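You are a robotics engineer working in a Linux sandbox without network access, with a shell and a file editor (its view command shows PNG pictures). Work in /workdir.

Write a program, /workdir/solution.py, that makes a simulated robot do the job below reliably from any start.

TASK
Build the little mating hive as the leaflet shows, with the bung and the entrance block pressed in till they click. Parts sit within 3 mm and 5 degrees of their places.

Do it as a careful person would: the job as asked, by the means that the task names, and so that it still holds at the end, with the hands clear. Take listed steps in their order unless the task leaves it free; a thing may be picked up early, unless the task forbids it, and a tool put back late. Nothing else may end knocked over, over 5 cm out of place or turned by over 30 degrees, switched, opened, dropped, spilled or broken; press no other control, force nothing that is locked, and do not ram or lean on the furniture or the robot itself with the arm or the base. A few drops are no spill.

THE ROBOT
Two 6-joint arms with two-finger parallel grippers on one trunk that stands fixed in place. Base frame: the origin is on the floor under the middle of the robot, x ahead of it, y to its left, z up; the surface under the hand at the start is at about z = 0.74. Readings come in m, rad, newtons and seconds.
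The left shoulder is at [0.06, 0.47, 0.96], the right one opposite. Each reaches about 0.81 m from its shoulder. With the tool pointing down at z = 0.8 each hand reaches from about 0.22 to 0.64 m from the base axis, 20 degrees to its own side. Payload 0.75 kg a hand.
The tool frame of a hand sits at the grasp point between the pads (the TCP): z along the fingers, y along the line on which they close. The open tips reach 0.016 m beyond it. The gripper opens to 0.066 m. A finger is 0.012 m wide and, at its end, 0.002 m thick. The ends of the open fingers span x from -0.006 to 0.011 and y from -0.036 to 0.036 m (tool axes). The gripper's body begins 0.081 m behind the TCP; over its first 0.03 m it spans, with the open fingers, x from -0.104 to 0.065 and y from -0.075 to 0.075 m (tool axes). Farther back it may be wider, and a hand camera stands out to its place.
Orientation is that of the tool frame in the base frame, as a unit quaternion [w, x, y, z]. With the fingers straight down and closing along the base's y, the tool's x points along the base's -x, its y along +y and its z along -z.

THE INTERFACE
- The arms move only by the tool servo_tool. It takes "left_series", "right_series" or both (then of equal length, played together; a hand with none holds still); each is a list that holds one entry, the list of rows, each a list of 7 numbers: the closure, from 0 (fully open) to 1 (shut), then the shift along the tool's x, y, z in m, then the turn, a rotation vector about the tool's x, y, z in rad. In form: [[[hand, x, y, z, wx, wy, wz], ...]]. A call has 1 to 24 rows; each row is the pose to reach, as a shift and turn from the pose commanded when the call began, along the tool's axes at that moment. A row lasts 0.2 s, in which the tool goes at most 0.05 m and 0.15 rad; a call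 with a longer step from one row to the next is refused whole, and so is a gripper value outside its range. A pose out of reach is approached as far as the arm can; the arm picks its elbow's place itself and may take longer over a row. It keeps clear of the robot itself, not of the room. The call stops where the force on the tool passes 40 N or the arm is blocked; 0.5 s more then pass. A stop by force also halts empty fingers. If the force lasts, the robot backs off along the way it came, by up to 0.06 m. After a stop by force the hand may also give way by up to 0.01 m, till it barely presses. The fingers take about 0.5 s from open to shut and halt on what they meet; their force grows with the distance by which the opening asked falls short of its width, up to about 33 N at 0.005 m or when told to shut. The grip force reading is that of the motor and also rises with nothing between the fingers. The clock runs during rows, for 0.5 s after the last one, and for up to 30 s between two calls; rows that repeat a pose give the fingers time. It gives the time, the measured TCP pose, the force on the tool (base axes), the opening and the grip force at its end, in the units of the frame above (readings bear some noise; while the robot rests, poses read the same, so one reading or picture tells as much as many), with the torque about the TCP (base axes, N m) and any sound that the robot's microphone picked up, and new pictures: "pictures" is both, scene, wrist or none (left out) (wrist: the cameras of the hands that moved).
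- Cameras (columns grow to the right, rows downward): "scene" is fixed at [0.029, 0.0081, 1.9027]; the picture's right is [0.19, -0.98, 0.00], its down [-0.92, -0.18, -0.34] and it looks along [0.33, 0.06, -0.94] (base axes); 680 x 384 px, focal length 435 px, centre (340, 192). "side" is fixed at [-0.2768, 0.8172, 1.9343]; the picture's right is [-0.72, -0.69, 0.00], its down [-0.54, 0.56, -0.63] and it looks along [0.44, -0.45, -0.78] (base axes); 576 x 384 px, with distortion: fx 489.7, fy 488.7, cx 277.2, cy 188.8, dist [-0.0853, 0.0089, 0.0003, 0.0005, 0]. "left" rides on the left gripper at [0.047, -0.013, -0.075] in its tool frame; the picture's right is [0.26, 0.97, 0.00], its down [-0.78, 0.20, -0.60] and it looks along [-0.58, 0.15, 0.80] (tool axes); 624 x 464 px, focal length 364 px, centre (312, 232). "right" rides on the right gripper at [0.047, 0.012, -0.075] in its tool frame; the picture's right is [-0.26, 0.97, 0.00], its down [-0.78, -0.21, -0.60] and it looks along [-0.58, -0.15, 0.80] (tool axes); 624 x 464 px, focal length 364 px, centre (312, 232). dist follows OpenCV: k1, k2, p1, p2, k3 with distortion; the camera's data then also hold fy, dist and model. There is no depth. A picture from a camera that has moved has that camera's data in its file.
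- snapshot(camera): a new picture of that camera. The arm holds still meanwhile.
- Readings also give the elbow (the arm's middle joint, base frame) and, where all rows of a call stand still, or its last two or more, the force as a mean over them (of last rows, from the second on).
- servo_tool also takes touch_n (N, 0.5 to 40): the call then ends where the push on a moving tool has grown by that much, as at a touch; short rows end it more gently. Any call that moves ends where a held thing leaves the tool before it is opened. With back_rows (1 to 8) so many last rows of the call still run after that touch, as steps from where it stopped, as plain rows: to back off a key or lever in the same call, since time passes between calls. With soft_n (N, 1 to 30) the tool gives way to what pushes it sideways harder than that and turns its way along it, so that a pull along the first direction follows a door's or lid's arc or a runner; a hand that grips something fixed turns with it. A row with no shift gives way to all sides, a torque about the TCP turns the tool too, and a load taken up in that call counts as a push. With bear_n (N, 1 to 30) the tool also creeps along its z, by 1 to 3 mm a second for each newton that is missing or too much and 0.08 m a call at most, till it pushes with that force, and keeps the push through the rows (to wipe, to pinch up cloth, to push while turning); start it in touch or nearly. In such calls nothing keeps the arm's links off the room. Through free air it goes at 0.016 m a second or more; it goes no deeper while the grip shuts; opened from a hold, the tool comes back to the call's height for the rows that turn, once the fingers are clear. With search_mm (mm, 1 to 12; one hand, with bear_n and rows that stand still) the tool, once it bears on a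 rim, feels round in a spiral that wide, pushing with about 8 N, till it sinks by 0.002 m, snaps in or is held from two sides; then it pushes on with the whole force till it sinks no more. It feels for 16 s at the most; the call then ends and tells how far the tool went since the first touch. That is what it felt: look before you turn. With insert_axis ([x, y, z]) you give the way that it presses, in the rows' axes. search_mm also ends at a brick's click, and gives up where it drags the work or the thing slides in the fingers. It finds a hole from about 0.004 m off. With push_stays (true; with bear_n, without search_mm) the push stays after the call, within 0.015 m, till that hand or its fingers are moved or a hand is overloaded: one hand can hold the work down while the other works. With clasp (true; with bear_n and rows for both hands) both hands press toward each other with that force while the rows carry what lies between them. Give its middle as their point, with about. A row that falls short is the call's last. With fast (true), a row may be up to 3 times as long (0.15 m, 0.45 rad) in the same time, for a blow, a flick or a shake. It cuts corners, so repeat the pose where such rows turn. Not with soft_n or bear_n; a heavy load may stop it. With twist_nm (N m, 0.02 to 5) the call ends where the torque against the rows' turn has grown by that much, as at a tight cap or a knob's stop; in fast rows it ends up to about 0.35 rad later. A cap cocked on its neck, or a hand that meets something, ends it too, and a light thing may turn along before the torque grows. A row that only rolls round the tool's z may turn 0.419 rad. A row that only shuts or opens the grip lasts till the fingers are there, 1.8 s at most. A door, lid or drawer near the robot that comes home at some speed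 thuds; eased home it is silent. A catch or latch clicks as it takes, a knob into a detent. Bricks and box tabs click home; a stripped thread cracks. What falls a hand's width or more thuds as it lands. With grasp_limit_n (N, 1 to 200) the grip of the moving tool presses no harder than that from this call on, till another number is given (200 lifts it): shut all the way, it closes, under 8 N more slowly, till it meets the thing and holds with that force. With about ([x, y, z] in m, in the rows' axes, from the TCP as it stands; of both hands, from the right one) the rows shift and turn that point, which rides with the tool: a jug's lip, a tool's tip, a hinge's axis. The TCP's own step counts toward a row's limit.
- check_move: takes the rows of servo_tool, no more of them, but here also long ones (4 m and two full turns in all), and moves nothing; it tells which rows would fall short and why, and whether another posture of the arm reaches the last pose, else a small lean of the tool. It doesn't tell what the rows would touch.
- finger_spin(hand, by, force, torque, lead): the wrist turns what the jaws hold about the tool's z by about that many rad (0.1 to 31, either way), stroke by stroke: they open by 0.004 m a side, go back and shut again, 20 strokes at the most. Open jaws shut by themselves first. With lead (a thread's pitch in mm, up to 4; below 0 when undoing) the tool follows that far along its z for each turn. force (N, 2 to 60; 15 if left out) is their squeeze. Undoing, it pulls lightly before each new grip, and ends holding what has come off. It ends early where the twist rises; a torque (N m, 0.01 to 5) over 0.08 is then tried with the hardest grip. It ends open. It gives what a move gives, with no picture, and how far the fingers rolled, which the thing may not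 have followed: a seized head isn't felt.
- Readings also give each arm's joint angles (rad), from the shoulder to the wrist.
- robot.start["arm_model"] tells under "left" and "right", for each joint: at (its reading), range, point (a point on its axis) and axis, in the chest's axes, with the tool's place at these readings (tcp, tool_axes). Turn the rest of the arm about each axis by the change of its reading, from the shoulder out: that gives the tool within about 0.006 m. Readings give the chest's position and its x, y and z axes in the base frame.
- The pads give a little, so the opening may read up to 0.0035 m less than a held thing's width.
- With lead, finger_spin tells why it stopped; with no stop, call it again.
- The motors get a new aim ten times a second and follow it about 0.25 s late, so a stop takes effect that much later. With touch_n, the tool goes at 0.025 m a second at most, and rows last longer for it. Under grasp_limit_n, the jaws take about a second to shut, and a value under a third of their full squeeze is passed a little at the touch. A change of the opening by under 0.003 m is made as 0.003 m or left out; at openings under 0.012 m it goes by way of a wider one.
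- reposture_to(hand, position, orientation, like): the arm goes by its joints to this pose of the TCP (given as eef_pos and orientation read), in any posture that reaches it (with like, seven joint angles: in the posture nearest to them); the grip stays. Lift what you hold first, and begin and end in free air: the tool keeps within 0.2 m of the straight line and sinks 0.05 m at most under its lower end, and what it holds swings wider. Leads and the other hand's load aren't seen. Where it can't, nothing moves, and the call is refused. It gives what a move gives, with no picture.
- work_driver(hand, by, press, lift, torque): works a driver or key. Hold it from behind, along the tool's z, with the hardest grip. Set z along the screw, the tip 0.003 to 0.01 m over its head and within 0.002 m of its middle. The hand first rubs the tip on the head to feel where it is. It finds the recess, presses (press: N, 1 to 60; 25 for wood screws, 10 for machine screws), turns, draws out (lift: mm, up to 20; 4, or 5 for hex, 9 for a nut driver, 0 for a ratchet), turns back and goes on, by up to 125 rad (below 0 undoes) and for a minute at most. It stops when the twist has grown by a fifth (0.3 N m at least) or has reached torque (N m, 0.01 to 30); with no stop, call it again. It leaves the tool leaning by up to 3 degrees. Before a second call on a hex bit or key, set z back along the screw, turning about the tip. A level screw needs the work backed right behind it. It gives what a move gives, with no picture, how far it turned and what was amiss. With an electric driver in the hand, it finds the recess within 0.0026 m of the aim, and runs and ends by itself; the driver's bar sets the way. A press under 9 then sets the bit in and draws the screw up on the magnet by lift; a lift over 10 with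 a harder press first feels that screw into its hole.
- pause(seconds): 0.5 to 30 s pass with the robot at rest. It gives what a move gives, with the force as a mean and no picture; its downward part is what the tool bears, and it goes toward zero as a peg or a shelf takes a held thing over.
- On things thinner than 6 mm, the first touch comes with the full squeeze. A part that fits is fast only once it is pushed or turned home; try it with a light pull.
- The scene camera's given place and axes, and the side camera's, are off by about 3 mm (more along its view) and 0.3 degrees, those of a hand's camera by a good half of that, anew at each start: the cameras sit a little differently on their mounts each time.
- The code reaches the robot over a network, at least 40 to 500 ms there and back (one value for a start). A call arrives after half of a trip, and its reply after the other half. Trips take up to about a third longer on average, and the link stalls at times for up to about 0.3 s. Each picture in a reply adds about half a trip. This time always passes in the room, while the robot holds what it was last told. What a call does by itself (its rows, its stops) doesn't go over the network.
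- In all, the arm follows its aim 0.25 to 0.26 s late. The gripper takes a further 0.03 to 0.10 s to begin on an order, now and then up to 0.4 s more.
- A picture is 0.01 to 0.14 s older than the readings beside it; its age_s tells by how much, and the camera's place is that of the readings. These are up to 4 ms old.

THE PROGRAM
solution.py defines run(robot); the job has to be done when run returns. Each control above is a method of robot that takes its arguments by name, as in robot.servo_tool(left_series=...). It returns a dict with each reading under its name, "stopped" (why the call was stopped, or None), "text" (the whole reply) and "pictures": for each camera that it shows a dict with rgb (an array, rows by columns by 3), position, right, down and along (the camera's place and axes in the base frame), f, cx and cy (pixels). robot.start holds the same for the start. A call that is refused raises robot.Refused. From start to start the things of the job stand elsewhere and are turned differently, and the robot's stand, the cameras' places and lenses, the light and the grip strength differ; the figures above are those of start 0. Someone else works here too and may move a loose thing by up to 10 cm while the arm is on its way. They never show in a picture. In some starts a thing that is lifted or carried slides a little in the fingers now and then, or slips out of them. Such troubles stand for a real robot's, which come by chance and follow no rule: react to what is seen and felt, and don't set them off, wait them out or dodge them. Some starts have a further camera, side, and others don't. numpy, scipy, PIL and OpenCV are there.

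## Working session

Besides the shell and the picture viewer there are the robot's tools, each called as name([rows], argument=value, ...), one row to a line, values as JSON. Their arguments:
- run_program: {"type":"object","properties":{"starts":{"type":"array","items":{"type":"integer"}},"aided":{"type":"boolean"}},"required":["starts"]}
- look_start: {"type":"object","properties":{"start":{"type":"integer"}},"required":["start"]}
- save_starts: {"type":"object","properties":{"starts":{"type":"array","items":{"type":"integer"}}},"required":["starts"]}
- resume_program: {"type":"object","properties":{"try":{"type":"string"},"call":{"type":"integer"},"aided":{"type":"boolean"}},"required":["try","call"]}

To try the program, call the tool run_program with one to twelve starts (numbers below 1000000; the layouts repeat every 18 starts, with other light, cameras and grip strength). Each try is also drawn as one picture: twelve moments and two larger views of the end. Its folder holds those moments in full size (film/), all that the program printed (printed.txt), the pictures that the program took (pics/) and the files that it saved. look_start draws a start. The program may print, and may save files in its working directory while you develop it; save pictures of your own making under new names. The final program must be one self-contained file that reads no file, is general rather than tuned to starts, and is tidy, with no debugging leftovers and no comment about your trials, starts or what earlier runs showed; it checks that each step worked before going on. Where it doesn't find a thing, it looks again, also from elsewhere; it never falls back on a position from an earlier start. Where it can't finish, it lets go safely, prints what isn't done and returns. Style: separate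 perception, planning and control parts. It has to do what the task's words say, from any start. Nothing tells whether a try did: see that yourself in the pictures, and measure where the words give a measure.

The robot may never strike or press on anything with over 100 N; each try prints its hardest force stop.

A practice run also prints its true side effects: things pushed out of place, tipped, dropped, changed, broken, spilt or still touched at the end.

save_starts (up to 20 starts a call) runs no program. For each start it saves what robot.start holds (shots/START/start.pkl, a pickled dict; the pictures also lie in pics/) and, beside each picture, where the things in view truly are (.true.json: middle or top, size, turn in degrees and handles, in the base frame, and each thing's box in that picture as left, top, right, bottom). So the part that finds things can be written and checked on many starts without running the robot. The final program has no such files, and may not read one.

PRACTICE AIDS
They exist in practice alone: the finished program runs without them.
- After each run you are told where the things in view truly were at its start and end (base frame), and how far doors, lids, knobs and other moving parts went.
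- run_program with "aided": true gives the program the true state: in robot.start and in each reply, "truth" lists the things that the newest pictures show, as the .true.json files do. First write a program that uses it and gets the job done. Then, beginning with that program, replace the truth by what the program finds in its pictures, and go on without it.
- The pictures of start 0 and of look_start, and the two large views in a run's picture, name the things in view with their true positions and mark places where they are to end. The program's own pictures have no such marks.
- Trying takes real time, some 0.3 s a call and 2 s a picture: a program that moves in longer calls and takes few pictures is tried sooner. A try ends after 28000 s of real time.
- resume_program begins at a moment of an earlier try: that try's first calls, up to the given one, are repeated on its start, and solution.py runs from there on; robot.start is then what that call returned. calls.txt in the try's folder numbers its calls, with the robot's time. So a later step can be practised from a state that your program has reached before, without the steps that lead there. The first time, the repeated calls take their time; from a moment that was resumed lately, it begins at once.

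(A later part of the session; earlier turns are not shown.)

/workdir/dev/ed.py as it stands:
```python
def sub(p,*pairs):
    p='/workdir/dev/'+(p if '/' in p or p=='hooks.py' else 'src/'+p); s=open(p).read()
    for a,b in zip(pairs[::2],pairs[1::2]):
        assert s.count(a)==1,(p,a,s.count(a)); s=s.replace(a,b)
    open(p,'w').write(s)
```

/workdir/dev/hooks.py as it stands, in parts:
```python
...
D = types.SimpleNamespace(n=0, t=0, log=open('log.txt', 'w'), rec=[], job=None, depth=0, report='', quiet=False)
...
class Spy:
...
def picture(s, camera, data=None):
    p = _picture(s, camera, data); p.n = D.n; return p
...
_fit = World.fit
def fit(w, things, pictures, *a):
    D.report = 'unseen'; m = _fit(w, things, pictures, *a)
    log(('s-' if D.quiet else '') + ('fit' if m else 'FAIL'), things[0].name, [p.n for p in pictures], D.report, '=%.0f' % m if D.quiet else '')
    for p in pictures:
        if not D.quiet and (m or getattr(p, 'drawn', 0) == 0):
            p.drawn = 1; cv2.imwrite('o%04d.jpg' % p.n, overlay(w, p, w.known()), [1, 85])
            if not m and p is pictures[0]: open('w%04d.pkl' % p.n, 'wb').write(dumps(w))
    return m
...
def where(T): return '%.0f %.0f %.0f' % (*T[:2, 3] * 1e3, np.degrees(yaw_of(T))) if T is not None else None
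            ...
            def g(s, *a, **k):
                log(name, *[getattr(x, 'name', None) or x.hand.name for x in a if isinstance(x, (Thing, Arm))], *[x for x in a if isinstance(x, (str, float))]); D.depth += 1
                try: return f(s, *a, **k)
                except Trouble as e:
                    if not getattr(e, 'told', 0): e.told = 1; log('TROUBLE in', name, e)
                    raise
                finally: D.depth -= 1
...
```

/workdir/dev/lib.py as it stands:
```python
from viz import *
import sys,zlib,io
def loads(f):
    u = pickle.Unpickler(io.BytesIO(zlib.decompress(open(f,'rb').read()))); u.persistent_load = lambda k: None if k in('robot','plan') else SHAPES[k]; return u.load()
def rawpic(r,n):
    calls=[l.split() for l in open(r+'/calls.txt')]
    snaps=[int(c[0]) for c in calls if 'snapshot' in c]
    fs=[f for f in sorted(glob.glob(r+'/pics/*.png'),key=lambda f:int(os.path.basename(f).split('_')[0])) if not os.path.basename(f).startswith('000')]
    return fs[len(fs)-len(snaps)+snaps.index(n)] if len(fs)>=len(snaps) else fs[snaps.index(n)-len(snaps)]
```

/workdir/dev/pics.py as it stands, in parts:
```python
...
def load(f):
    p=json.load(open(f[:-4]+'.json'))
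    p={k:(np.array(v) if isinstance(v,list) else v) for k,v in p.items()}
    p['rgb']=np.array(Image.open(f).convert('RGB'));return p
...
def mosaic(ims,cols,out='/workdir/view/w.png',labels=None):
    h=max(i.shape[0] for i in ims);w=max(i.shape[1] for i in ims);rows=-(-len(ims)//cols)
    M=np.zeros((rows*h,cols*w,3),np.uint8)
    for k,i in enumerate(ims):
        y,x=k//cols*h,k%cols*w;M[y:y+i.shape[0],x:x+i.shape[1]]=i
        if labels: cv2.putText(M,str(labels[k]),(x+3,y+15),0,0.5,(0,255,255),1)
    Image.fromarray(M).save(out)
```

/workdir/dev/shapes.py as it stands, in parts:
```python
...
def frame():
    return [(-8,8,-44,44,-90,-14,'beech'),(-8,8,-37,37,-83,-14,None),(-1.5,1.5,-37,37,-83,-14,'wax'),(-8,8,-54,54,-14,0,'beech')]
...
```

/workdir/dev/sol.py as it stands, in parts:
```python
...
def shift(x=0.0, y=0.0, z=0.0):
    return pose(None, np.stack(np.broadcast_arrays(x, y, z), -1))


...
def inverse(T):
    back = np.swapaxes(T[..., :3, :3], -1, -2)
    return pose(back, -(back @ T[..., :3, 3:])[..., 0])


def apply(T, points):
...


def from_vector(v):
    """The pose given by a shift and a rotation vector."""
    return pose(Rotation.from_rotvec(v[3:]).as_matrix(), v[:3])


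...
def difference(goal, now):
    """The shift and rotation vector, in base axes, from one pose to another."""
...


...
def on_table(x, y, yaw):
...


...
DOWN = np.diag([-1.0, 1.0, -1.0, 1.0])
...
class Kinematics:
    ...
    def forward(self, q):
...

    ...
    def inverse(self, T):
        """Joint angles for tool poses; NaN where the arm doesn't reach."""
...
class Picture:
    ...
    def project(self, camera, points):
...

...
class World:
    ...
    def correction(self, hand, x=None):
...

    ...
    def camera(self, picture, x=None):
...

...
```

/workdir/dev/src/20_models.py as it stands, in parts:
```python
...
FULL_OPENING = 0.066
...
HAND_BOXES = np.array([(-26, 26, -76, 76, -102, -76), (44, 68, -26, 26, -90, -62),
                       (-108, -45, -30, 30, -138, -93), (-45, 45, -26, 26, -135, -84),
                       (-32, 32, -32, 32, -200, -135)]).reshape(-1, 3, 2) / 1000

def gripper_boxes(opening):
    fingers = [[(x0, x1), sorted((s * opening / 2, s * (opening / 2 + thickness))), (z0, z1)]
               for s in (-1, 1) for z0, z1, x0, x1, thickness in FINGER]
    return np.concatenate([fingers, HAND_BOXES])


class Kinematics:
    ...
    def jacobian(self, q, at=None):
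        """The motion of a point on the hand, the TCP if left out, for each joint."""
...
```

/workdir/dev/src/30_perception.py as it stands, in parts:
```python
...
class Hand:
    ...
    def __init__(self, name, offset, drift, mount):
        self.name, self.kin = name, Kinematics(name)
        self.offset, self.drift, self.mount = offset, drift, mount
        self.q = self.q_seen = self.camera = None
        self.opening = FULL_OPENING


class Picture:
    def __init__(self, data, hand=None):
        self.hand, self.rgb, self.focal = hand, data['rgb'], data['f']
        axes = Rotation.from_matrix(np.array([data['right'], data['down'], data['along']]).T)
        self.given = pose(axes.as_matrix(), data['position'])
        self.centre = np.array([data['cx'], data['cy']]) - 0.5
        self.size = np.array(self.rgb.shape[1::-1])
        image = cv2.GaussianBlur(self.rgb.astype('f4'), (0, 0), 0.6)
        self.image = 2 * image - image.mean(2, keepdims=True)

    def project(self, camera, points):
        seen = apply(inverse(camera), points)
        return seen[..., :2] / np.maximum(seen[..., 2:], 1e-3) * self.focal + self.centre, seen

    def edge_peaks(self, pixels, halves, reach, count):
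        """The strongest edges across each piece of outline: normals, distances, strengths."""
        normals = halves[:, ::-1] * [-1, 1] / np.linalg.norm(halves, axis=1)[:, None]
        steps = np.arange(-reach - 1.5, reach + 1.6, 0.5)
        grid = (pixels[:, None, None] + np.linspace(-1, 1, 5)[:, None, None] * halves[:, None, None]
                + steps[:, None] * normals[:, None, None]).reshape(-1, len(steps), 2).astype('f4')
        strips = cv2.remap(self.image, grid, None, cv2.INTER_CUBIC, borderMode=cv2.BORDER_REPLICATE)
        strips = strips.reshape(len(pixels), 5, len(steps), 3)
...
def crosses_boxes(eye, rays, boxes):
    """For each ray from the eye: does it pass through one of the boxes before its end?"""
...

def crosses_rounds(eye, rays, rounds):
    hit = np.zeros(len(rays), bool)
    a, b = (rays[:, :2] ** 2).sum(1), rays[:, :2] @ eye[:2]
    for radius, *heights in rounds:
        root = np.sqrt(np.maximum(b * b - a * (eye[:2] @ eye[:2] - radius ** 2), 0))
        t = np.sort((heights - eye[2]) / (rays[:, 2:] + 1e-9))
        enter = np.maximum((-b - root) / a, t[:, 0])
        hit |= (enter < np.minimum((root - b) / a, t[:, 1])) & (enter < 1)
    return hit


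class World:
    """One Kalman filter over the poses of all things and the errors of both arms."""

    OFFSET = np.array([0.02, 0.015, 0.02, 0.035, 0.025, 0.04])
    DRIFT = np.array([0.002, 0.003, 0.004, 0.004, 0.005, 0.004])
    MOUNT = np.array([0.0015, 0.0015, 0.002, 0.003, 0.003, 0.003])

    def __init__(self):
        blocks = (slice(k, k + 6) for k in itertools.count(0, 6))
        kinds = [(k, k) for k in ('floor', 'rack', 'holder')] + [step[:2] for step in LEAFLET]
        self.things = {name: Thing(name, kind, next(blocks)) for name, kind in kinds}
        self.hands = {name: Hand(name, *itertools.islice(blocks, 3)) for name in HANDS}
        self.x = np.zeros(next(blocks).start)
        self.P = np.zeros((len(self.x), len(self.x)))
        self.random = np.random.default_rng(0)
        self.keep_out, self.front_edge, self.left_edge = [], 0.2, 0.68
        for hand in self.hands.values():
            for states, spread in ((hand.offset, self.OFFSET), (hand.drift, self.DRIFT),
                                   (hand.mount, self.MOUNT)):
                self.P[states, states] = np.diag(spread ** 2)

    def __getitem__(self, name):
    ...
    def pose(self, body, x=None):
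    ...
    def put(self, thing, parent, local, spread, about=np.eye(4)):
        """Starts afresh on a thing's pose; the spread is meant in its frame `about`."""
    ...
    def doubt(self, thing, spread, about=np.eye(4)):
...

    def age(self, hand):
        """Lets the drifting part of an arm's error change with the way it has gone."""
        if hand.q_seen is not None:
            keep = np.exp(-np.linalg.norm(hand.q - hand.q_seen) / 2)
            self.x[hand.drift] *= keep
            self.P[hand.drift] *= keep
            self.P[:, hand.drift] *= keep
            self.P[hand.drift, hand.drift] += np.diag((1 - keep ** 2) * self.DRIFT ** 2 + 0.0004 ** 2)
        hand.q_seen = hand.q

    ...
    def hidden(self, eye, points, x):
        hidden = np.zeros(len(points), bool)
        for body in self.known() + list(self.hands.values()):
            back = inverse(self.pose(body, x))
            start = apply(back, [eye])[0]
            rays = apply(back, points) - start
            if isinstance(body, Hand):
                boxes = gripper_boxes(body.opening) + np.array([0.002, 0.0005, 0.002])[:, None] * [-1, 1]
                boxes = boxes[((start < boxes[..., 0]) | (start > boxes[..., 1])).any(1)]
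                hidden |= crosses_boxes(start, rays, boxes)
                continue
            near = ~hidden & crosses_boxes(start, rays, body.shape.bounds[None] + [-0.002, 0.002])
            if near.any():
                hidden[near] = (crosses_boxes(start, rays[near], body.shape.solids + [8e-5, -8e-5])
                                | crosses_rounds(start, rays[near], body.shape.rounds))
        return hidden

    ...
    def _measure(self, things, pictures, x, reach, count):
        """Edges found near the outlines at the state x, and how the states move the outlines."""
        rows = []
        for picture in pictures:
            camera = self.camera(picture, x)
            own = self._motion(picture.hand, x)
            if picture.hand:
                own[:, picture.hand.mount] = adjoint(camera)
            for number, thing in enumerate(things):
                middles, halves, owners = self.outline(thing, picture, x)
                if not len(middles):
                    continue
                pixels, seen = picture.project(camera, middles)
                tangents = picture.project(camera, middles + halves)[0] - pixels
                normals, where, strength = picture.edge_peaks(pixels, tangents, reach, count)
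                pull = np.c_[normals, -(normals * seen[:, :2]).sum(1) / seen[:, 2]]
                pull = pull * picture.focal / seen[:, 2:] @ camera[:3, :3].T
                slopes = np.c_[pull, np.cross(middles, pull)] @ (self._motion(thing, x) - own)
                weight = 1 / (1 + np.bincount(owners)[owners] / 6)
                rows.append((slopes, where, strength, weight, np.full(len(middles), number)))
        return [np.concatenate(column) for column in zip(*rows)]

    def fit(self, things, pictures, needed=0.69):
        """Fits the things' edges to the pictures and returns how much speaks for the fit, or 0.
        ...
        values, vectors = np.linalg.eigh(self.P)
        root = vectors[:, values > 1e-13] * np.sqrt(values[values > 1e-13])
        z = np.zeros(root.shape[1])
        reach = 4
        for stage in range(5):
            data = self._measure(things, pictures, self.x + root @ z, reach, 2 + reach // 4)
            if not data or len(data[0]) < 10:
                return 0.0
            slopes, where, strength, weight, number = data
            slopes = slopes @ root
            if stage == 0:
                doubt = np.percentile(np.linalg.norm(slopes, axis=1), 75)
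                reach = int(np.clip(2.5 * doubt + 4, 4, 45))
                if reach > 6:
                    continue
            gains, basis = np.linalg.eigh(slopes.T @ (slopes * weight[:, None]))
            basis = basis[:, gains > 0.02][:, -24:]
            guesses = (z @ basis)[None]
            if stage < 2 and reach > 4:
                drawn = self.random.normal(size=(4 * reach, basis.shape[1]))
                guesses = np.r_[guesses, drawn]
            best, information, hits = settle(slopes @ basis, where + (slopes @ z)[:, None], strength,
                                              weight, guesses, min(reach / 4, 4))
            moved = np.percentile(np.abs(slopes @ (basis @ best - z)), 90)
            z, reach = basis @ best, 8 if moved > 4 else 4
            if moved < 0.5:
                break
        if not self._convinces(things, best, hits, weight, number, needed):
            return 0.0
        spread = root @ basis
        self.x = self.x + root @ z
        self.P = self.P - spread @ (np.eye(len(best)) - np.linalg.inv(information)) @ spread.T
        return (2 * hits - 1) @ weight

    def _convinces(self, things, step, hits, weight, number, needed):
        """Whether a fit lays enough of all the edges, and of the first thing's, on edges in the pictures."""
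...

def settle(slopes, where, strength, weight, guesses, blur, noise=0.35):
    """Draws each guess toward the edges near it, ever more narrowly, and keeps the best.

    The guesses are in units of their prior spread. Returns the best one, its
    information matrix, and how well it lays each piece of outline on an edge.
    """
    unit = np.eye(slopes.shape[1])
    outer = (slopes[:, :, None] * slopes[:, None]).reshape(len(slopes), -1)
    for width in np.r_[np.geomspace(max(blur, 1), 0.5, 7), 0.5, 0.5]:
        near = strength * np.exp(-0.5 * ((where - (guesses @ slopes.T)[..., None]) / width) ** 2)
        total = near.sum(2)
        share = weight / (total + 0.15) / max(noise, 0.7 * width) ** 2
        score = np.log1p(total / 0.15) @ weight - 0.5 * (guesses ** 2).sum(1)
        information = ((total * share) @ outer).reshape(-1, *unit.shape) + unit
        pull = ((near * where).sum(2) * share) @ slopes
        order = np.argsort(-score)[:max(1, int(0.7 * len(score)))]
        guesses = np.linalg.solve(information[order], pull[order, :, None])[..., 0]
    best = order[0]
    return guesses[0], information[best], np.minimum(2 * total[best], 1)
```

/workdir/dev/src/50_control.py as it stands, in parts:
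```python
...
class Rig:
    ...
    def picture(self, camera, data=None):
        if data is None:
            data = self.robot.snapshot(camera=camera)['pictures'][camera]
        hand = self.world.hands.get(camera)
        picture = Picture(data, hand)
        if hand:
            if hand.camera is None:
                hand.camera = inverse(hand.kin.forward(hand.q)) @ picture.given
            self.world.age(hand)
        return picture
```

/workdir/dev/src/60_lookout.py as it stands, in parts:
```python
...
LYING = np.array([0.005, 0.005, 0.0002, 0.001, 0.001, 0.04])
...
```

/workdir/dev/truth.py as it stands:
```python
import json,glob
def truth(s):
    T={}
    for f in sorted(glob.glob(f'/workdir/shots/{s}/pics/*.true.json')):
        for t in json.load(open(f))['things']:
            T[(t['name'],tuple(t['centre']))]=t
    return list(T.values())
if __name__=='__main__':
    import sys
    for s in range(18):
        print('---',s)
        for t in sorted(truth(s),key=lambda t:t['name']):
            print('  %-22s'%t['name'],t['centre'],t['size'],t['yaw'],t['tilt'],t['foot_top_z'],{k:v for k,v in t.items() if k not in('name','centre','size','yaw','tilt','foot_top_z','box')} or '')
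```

View /workdir/view/w.png

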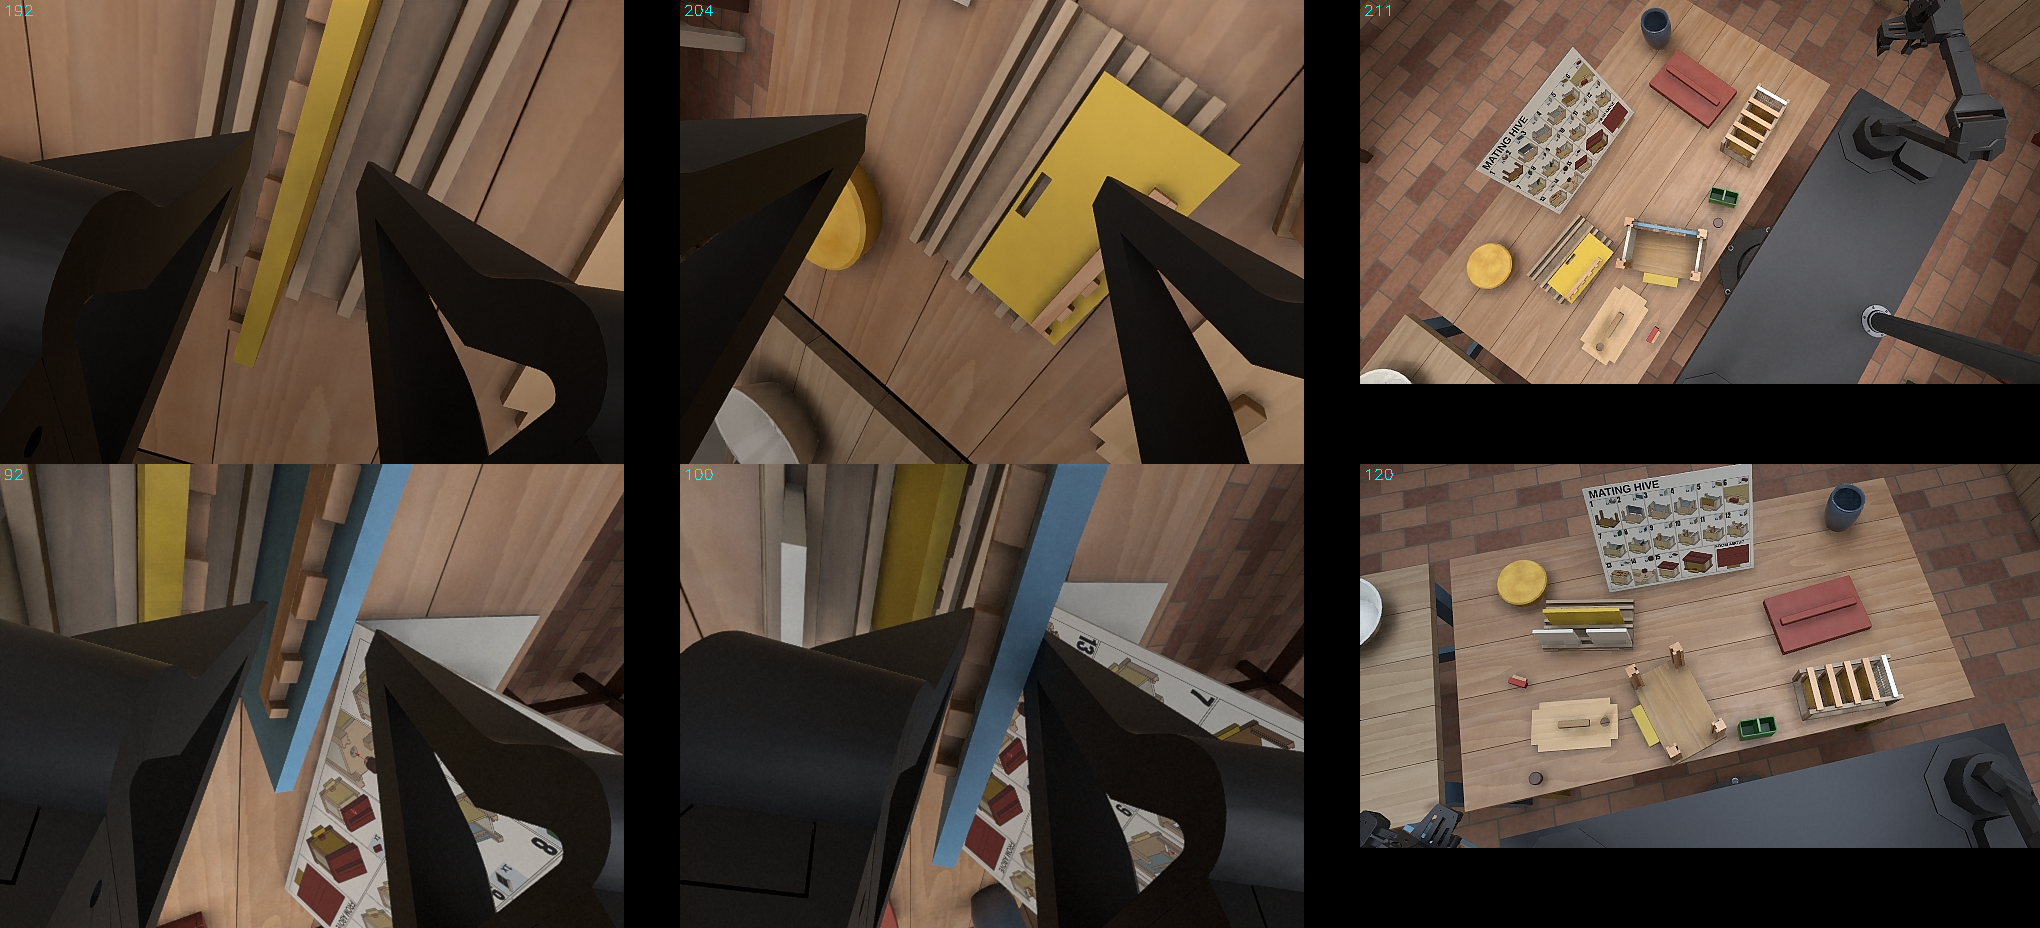

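```bash
cd /workdir/dev
cat > t_off.py <<'E'
from lib import *
for r in sorted(glob.glob('/workdir/runs/02[3-9]_*'))+sorted(glob.glob('/workdir/runs/0[3-9]*_*')):
    fs=sorted(glob.glob(r+'/ck*.pkl'))
    if not fs: continue
    n,job,tag=loads(fs[-1]); w=job.world
    out=[]
    for h in w.hands.values():
        q=h.kin.inverse(shift(0.4,-0.17*h.kin.sign,0.85)@DOWN)
        out.append('%s %s %s'%(h.name[0],np.round(w.correction(h)*1e3).astype(int),np.round(difference(h.kin.forward(q+w.correction(h)),h.kin.forward(q))*1e3).astype(int)))
    print(os.path.basename(r),*out)
E
python t_off.py; ls ../shots | tr '\n' ' '; ls ../shots/22 ../shots/22/pics; cat lay.py | head -40
```

```text
023_start0 l [  2   1   0  -3   2 -48] [ -1   0  -1   4   1 -51] r [ -3 -10  12   6  -4 -21] [-1 -2  1  5  2 15]
023_start4 l [ -1   0  -9 -15   4  -6] [  4   1   2   7 -12 -12] r [ -3  -8   9  24 -27   0] [  1   4   1  33  -6 -15]
024_start23 l [ 18  -5  -1 -34 -30 -22] [  3  -6   3  -2 -46 -57] r [-13   0   2  -2  18 -24] [  1  -7   0 -14  14  12]
024_start25 l [ 17   1   2 -62   5  38] [  1   3  -1  45 -30  -9] r [  26    5    6 -118   -3  -23] [  5  -7  -3 -82 -61 108]
024_start26 l [ 11  -3   8 -34  31  28] [-6  6 -1 47  7  1] r [ 38   6  -9 -83 -14  -7] [  2   6   0 -42 -61  87]
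024_start27 l [  9   4  -3 -37  -1  53] [  2   1  -1  24 -22  25] r [ 31   7 -11 -73 -15  -6] [  4   6   0 -34 -57  74]
024_start31 l [ 24   8 -13 -63  31  22] [ -1   2   0  58 -18 -32] r [ 27   0   3 -59 -13 -80] [  0   3   0 -33 -41 137]
024_start33 l [ -6   6  -7 -35  22 -14] [  4   8  -1  37  -4 -25] r [ 50   4 -10 -85 -32  12] [  2  13   2 -28 -78  80]
0 1 10 11 12 13 14 15 16 17 2 22 25 3 4 40 43 5 6 7 8 9 ../shots/22:
pics
start.pkl

../shots/22/pics:
000_left.json
000_left.png
000_left.true.json
000_right.json
000_right.png
000_right.true.json
000_scene.json
000_scene.png
000_scene.true.json
000_side.json
000_side.png
000_side.true.json
from viz import *
from truth import truth
def true_poses(T):
    """truth list -> dict name: pose (own frames)"""
    o={}
    g=lambda n:[t for t in T if t['name']==n]
    P=lambda t:on_table(t['centre'][0],t['centre'][1],np.radians(t['yaw']))
    for t in g('hive floor'):o['floor']=P(t)@mm(0,15)
    for t in g('comb holder'):o['holder']=P(t)
    for t in g('green feeder'):o['feeder']=P(t)
    for t in g('crown board'):o['crown']=P(t)
    for t in g('red hive roof'):o['roof']=P(t)
    for t in g('feed hole bung'):o['bung']=P(t)
    for t in g('red entrance block'):o['block']=P(t)@mm(0,3.5)
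    for t in g('yellow front wall'):o['rack']=P(t)@mm(0,-4)
    return o
def scenes():
    for s in range(9): yield f'p{s}',load(sorted(glob.glob(rundir(10,s)+'/pics/*scene.png'))[-1]),true_poses(truth(s))
    for s in list(range(18))+[22,25,40,43]: yield f's{s}',load(f'/workdir/shots/{s}/pics/000_scene.png'),true_poses(truth(s%18))
```

```bash
cd /workdir/dev; cat > t_carve.py <<'E'
from lib import *
xs=np.arange(-45,46,1.);ys=np.arange(-4,45,1.);zs=np.arange(-80,22,1.)
G=np.stack(np.meshgrid(xs,ys,zs,indexing='ij'),-1).reshape(-1,3)/1000
bright=np.zeros((2,len(G)));seen=np.zeros((2,len(G)));items=[]
for r in [rundir(23,0),rundir(23,4),rundir(24,27),rundir(24,23)]:
    rec=pickle.load(open(r+'/rec.pkl','rb'));n,job,tag=loads(sorted(glob.glob(r+'/ck*.pkl'))[-1]);w=job.world
    calls=[l.split() for l in open(r+'/calls.txt')];snaps=[int(c[0]) for c in calls if 'snapshot' in c]
    fs=[f for f in sorted(glob.glob(r+'/pics/*.png'),key=lambda f:int(os.path.basename(f).split('_')[0])) if not os.path.basename(f).startswith('000')]
    for n,f in list(zip(snaps,fs))[::2]:
        h='left' if 'left' in f else 'right' if 'right' in f else None
        if not h: continue
        c=[c for c in rec if c['n']<n][-1];hand=w.hands[h]
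        items.append((f,hand.camera@from_vector(w.x[hand.mount]),c[h+'_width']))
print(len(items))
pickle.dump(items,open('items.pkl','wb'))
for f,C,op in items:
    p=Picture(load(f));g=cv2.blur(p.rgb.astype('f4'),(3,3));m=(g[...,0]>85)&(g[...,0]-g[...,2]>22)
    for k,s in enumerate((-1,1)):
        P=(G+[0,op/2,0])*[1,s,1];px,se=p.project(C,P);px=np.round(px).astype(int)
        ok=(se[:,2]>.01)&(px>=0).all(1)&(px<p.size).all(1)
        seen[k,ok]+=1;bright[k,ok]+=m[px[ok,1],px[ok,0]]
np.savez('carve.npz',bright=bright.reshape(2,len(xs),len(ys),len(zs)),seen=seen.reshape(2,len(xs),len(ys),len(zs)))
ims=[];lab=[]
d=np.load('carve.npz');F=d['bright']/np.maximum(d['seen'],1)
for k in range(2):
  for z in (14,8,0,-10,-20,-30,-40,-50):
    a=F[k][:,:,int(z+80)];im=np.clip(a*700,0,255).astype('u1');im=np.dstack([im]*3);im[d['seen'][k][:,:,int(z+80)]<5]=(0,0,120)
    im=cv2.resize(im[::-1],None,fx=4,fy=4,interpolation=0);im[::40,:,0]=255;im[:,16::40,0]=255;ims.append(im);lab.append(z)
mosaic(ims,8,labels=lab)
E
python t_carve.py
```

```text
448
```

View /workdir/view/w.png

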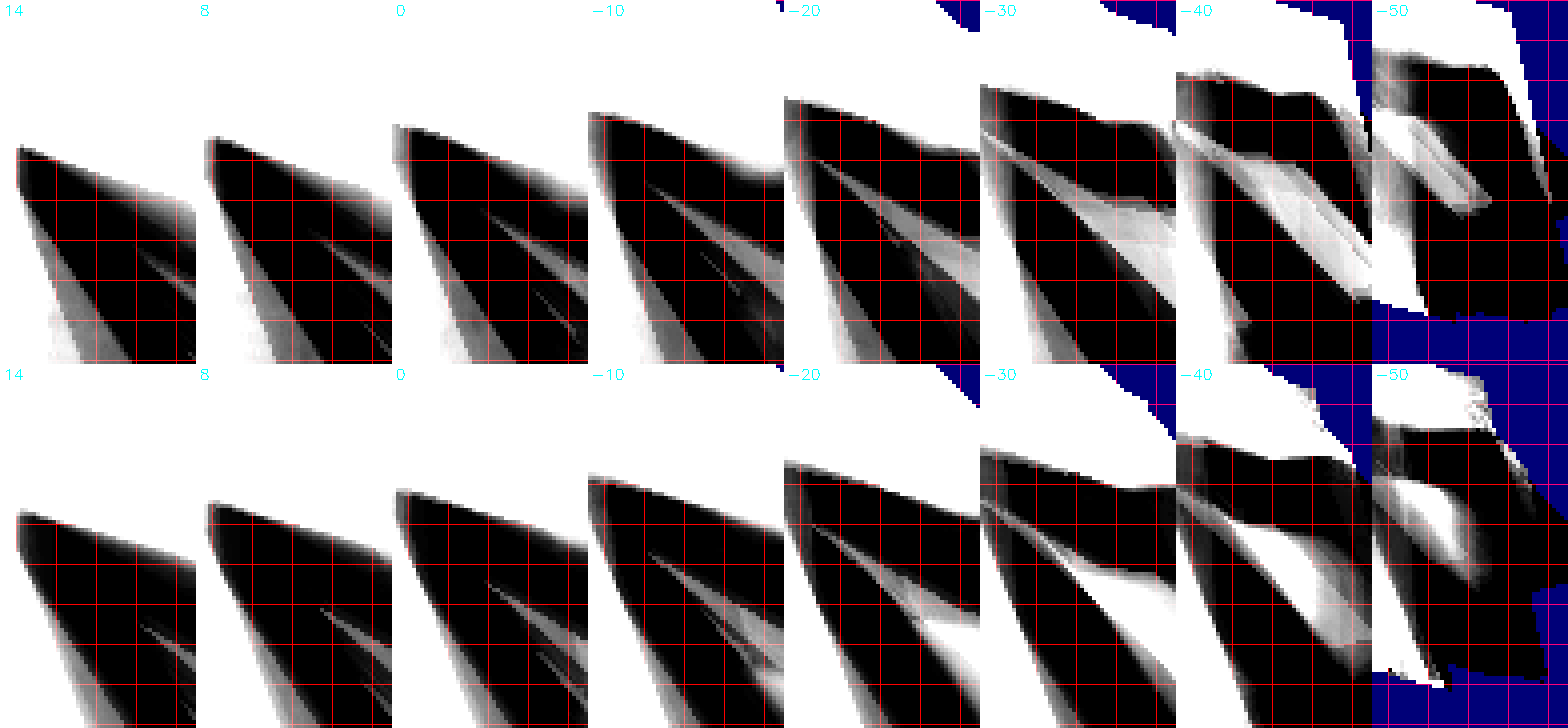

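```bash
cd /workdir/dev; cat > t_hull.py <<'E'
from lib import *
items=pickle.load(open('items.pkl','rb'))
HULL=np.array([(0,-1,0,0.7),(0,0,1,17),(0,0,-1,76),(1,0.25,0.32,15),(-1,0.25,0.32,9),(0,1,0.36,9),(0,1,0,27),(1,0,0,32),(-1,0,0,30)])*[1,1,1,.001]
BASE=np.array([(0,-1,0,-12),(0,0,1,-40),(0,0,-1,76),(1,0,0,26),(-1,0,0,26),(0,1,0,34)])*[1,1,1,.001]
def crosses_hull(eye,rays,planes):
    along=rays@planes[:,:3].T;t=(planes[:,3]-planes[:,:3]@eye)/np.where(np.abs(along)<1e-9,1e-9,along)
    enter,leave=np.where(along<0,t,-np.inf).max(1),np.where(along<0,np.inf,t).min(1)
    return (enter<leave)&(enter<1)&(leave>0)
ims=[];lab=[]
want=[('left',.066),('left',.031),('left',.016),('left',.006),('right',.066),('right',.016)]
for k,(h,o) in enumerate(want):
    c=[i for i in items if h in i[0] and abs(i[2]-o)<.002];f,C,op=c[(k*37)%len(c)]
    p=Picture(load(f));u,v=np.meshgrid(np.arange(p.size[0]),np.arange(p.size[1]))
    rays=np.stack([(u-p.centre[0])/p.focal,(v-p.centre[1])/p.focal,np.ones(u.shape)],-1).reshape(-1,3)@C[:3,:3].T
    im=np.clip(p.rgb*1.5,0,255).astype('u1')
    for H,col in((HULL,(0,255,255)),(BASE,(255,255,0))):
        m=np.zeros(len(rays),bool)
        for s in(-1,1): m|=crosses_hull(C[:3,3]*[1,s,1]-[0,op/2,0],rays*[1,s,1],H)
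        cs,_=cv2.findContours(m.reshape(u.shape).astype('u1'),cv2.RETR_LIST,cv2.CHAIN_APPROX_SIMPLE);cv2.drawContours(im,cs,-1,col,1)
    ims.append(im);lab.append('%s %.0f'%(h,op*1e3))
mosaic(ims,3,labels=lab)
E
python t_hull.py
```

```text
(no output)
```

View /workdir/view/w.png

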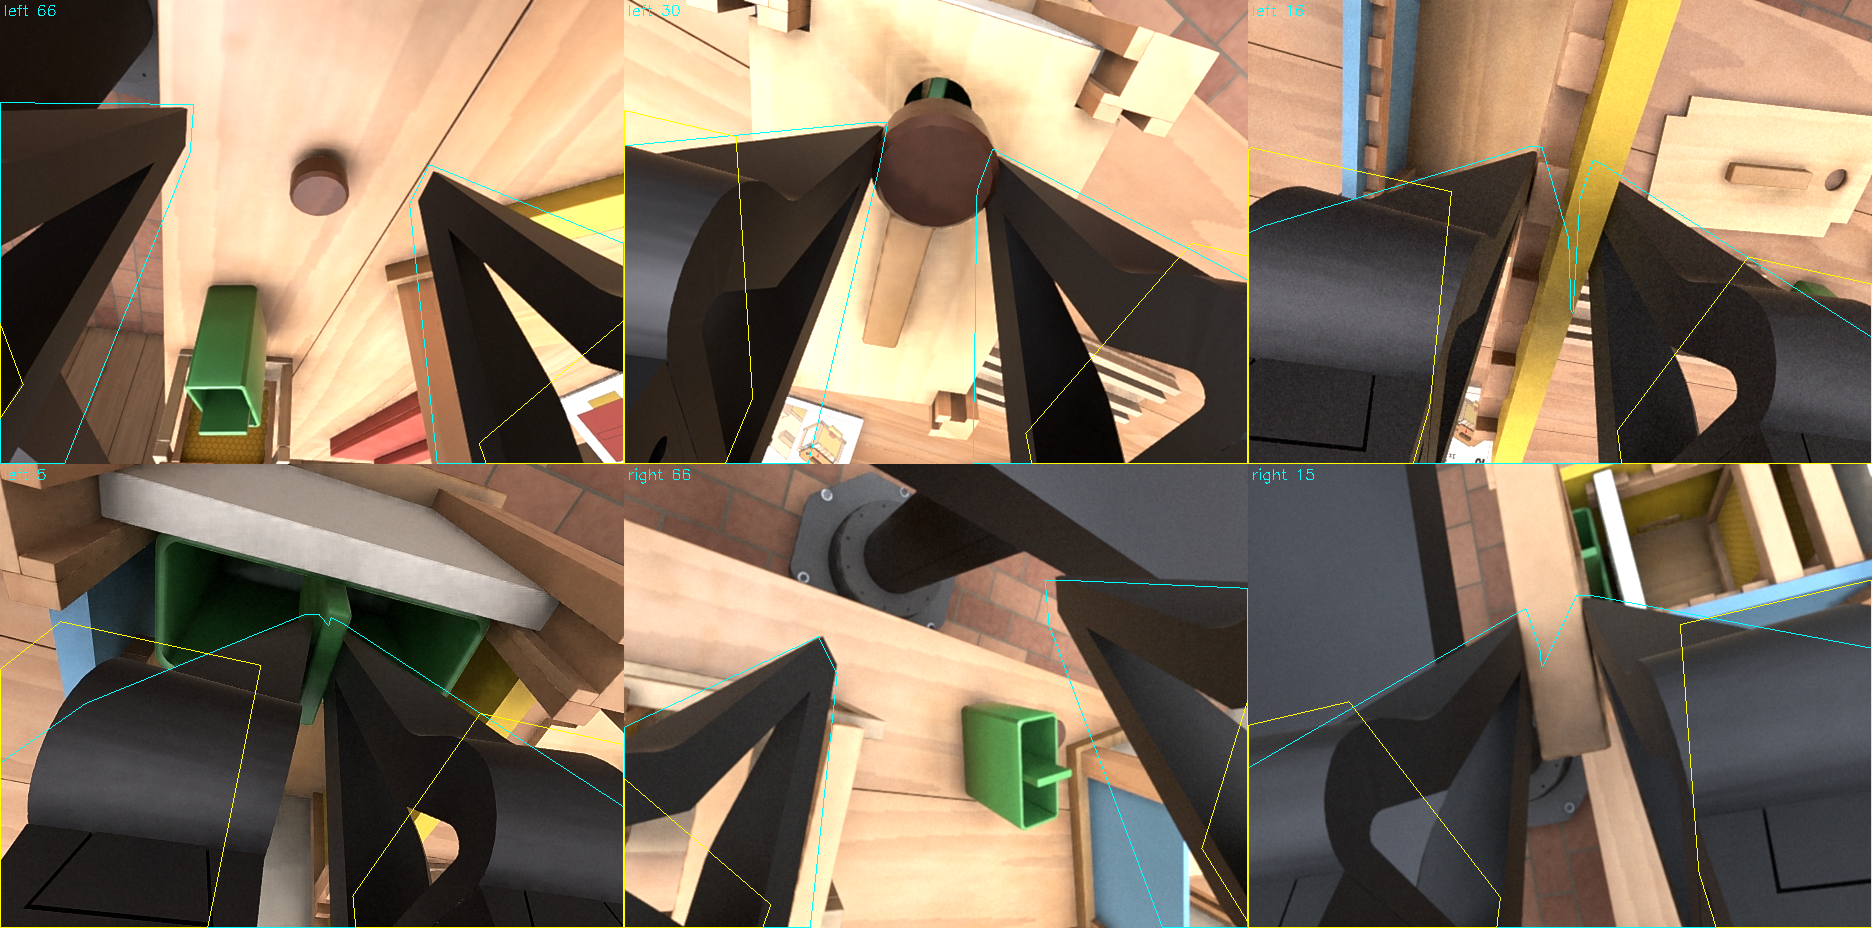

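```bash
cd /workdir/dev; python - <<'E'
from ed import sub
sub('20_models.py',"""

def gripper_boxes(opening):""","""
# What a finger hides, more closely: a wedge bounded by planes (normal, distance), and its root.
FINGER_WEDGE = np.array([(0, -1, 0, 0.3), (0, -1, -0.08, 0.8), (0, 0, 1, 17), (0, 0, -1, 76), (1, 0.25, 0.32, 15),
                         (-1, 0.25, 0.32, 9), (0, 1, 0.36, 9), (0, 1, 0, 27), (1, 0, 0, 32)]) * [1, 1, 1, 0.001]
FINGER_ROOT = np.array([[(-26, 24.5), (12, 34), (-76, -42)]]) / 1000


def gripper_boxes(opening):""")
sub('30_perception.py',
'''        self.opening = FULL_OPENING

''','''        self.opening, self.lens = FULL_OPENING, None

    def hides(self, eye, rays, opening):
        """Which rays from a point in the tool frame pass through the gripper."""
        boxes = HAND_BOXES[((eye < HAND_BOXES[..., 0]) | (eye > HAND_BOXES[..., 1])).any(1)]
        hidden = crosses_boxes(eye, rays, boxes + [-0.002, 0.002])
        for mirror in ([1, 1, 1], [1, -1, 1]):
            start = eye * mirror - [0, opening / 2, 0]
            hidden |= crosses_hull(start, rays * mirror, FINGER_WEDGE) | crosses_boxes(start, rays * mirror, FINGER_ROOT)
        return hidden

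    def sees(self, points, opening):
        """Which points, given in the tool frame, the hand's own camera has in its picture."""
        pixels, seen = self.lens.project(self.camera, points)
        inside = ((pixels > 20) & (pixels < self.lens.size - 20)).all(-1) & (seen[..., 2] > 0)
        return inside & ~self.hides(self.camera[:3, 3], points - self.camera[:3, 3], opening)

''',
'''class Picture:
    def __init__(self, data, hand=None):
        self.hand, self.rgb, self.focal = hand, data['rgb'], data['f']
        axes = Rotation.from_matrix(np.array([data['right'], data['down'], data['along']]).T)
        self.given = pose(axes.as_matrix(), data['position'])
        self.centre = np.array([data['cx'], data['cy']]) - 0.5
        self.size = np.array(self.rgb.shape[1::-1])
        image = cv2.GaussianBlur(self.rgb.astype('f4'), (0, 0), 0.6)
        self.image = 2 * image - image.mean(2, keepdims=True)

    def project(self, camera, points):
        seen = apply(inverse(camera), points)
        return seen[..., :2] / np.maximum(seen[..., 2:], 1e-3) * self.focal + self.centre, seen
''','''class Lens:
    def __init__(self, data):
        self.focal, self.centre = data['f'], np.array([data['cx'], data['cy']]) - 0.5
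        self.size = np.array(data['rgb'].shape[1::-1])

    def project(self, camera, points):
        """The pixels of some points, and the points in the camera's frame."""
        seen = apply(inverse(camera), points)
        return seen[..., :2] / np.maximum(seen[..., 2:], 1e-3) * self.focal + self.centre, seen


class Picture(Lens):
    def __init__(self, data, hand=None):
        super().__init__(data)
        self.hand, self.rgb = hand, data['rgb']
        axes = Rotation.from_matrix(np.array([data['right'], data['down'], data['along']]).T)
        self.given = pose(axes.as_matrix(), data['position'])
        image = cv2.GaussianBlur(self.rgb.astype('f4'), (0, 0), 0.6)
        self.image = 2 * image - image.mean(2, keepdims=True)
''',
'''def crosses_rounds(eye, rays, rounds):''','''def crosses_hull(eye, rays, planes):
    along = rays @ planes[:, :3].T
    t = (planes[:, 3] - planes[:, :3] @ eye) / np.where(np.abs(along) < 1e-9, 1e-9, along)
    enter, leave = np.where(along < 0, t, -np.inf).max(1), np.where(along < 0, np.inf, t).min(1)
    return (enter < leave) & (enter < 1) & (leave > 0)


def crosses_rounds(eye, rays, rounds):''',
'''    OFFSET = np.array([0.02, 0.015, 0.02, 0.035, 0.025, 0.04])
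''','''    TOOL_ERROR = np.array([0.005, 0.006, 0.003, 0.055, 0.055, 0.07])
''',
'''            for states, spread in ((hand.offset, self.OFFSET), (hand.drift, self.DRIFT),
                                   (hand.mount, self.MOUNT)):
                self.P[states, states] = np.diag(spread ** 2)
''','''            self.P[hand.drift, hand.drift] = np.diag(self.DRIFT ** 2)
            self.P[hand.mount, hand.mount] = np.diag(self.MOUNT ** 2)
            self.mistrust(hand, 1)
''',
'''    def age(self, hand):''','''    def mistrust(self, hand, share):
        """Allows for joint offsets of the kind that turn the tool more than they shift it."""
        working = hand.kin.inverse(shift(0.4, -0.17 * hand.kin.sign, 0.85) @ DOWN)
        root = np.c_[np.linalg.inv(hand.kin.jacobian(working)) * self.TOOL_ERROR, 0.006 * np.eye(6)]
        self.P[hand.offset, hand.offset] += share ** 2 * root @ root.T

    def age(self, hand):''',
'''                boxes = gripper_boxes(body.opening) + np.array([0.002, 0.0005, 0.002])[:, None] * [-1, 1]
                boxes = boxes[((start < boxes[..., 0]) | (start > boxes[..., 1])).any(1)]
                hidden |= crosses_boxes(start, rays, boxes)
''','''                hidden |= body.hides(start, rays, body.opening)
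''',
'''        for picture in pictures:
            camera = self.camera(picture, x)
            own =''','''        for shot, picture in enumerate(pictures):
            camera = self.camera(picture, x)
            own =''',
"rows.append((slopes, where, strength, weight, np.full(len(middles), number)))","rows.append((slopes, where, strength, weight, *np.repeat([[number], [shot]], len(middles), 1)))",
"slopes, where, strength, weight, number = data","slopes, where, strength, weight, number, shot = data",
"reach = int(np.clip(2.5 * doubt + 4, 4, 45))","reach = int(np.clip(2.5 * doubt + 4, 4, 70))",
'''            if stage < 2 and reach > 4:
                drawn = self.random.normal(size=(4 * reach, basis.shape[1]))
                guesses = np.r_[guesses, drawn]
            best, information, hits = settle(slopes @ basis, where + (slopes @ z)[:, None], strength,
                                              weight, guesses, min(reach / 4, 4))
''','''            edges = slopes @ basis, where + (slopes @ z)[:, None], strength, weight
            if stage < 2 and reach > 4:
                drawn = self.random.normal(size=(2 * reach ** 2, basis.shape[1]))
                guesses = np.r_[guesses, shortlist(*edges, drawn, min(reach / 5, 4), min(3 * reach, 100))]
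            best, information, hits = settle(*edges, guesses, min(reach / 4, 4))
''',
'''        if not self._convinces(''','''        agreeing = [p for k, p in enumerate(pictures) if (hits - 0.5) @ (weight * (shot == k)) >= 0]
        if 0 < len(agreeing) < len(pictures):
            return self.fit(things, agreeing, needed)
        if not self._convinces(''',
'''def settle(slopes''','''def shortlist(slopes, where, strength, weight, guesses, blur, count):
    """The guesses that lay the outlines nearest to edges."""
    reach = int(np.abs(where).max()) + 8
    near = strength[:, None] * np.exp(-0.5 * ((np.arange(-reach, reach + 1)[:, None] - where[:, None]) / blur) ** 2)
    reward = (np.log1p(near.max(2) / 0.15) * weight[:, None]).astype('f4')
    scores = []
    for some in np.array_split(guesses, len(guesses) // 500 + 1):
        cells = np.clip(some @ slopes.T + reach + 0.5, 0, 2 * reach).astype(int)
        scores.append(reward[np.arange(len(slopes)), cells].sum(1) - 0.5 * (some ** 2).sum(1))
    return guesses[np.argsort(-np.concatenate(scores))[:count]]


def settle(slopes''')
sub('50_control.py',"hand.camera = inverse(hand.kin.forward(hand.q)) @ picture.given","hand.camera, hand.lens = inverse(hand.kin.forward(hand.q)) @ picture.given, Lens(data)")
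sub('hooks.py',"m = _fit(w, things, pictures, *a)\n","m = _fit(w, things, pictures, *a)\n    if D.report == 'told': return m\n",
 "    for p in pictures:\n        if not D.quiet and","    D.report = 'told'\n    for p in pictures:\n        if not D.quiet and")
E
cat > t_cal.py <<'E'
# first-look calibration test: every hand picture that shows the floor, with the arm's calibration wiped
from lib import *
import time
def wipe(w,h):
    w.x[h.offset]=0;w.P[h.offset]=0;w.P[:,h.offset]=0;w.mistrust(h,1)
cases=[(24,25,n) for n in (123,125,127,133,135,137,139,141,143)]+[(24,26,195),(24,26,197)]
for R,s,n in cases:
    r=rundir(R,s)
    f=r+'/w%04d.pkl'%n
    if not os.path.exists(f): continue
    out=[]
    for seed in range(3):
        w=loads(f);p=rawpic(r,n);h=w.hands['left' if 'left' in p else 'right'];pic=Picture(load(p),h)
        wipe(w,h);w.random=np.random.default_rng(seed)
        if n<130 or R!=24 or s!=25: w.doubt(w['floor'],LYING)
        else: w.put(w['floor'],None,on_table(.400,.163,np.radians(-164)),LYING)
        t=time.time();m=w.fit([w['floor']],[pic]);out.append('%.0f %s %.1fs'%(m,np.round(w.x[h.offset]*1e3).astype(int),time.time()-t))
    print(s,n,h.name,*out,sep=' | ')
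E
./build.sh; python t_cal.py
```

```text
25 | 123 | right | 0 [0 0 0 0 0 0] 0.2s | 0 [0 0 0 0 0 0] 0.2s | 0 [0 0 0 0 0 0] 0.2s
25 | 125 | right | 0 [0 0 0 0 0 0] 0.2s | 0 [0 0 0 0 0 0] 0.2s | 0 [0 0 0 0 0 0] 0.2s
25 | 127 | right | 0 [0 0 0 0 0 0] 0.2s | 0 [0 0 0 0 0 0] 0.2s | 0 [0 0 0 0 0 0] 0.2s
25 | 133 | right | 0 [0 0 0 0 0 0] 0.2s | 0 [0 0 0 0 0 0] 0.2s | 0 [0 0 0 0 0 0] 0.2s
25 | 135 | right | 0 [0 0 0 0 0 0] 0.2s | 0 [0 0 0 0 0 0] 0.2s | 0 [0 0 0 0 0 0] 0.2s
25 | 137 | right | 116 [  47   -2   16 -124  -43    4] 0.2s | 0 [0 0 0 0 0 0] 0.2s | 0 [0 0 0 0 0 0] 0.2s
25 | 139 | right | 0 [0 0 0 0 0 0] 0.2s | 109 [  45   11   -8 -138  -13   11] 0.2s | 0 [0 0 0 0 0 0] 0.2s
25 | 141 | right | 109 [  42   22  -26 -131   11   -5] 0.2s | 109 [  42   22  -26 -131   11   -5] 0.2s | 109 [  42   22  -26 -131   11   -5] 0.2s
25 | 143 | right | 110 [  44   23  -23 -129   10   -1] 0.2s | 115 [  45   23  -23 -130   10    0] 0.2s | 115 [  45   23  -23 -130   10    0] 0.2s
26 | 195 | right | 154 [ 41  -6  14 -81 -16 -18] 0.2s | 154 [ 41  -6  14 -81 -16 -18] 0.2s | 154 [ 41  -6  14 -81 -16 -18] 0.2s
26 | 197 | right | 0 [0 0 0 0 0 0] 0.2s | 98 [ 42  -5  10 -80 -11 -19] 0.2s | 98 [ 42  -5  10 -79 -11 -19] 0.2s
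```

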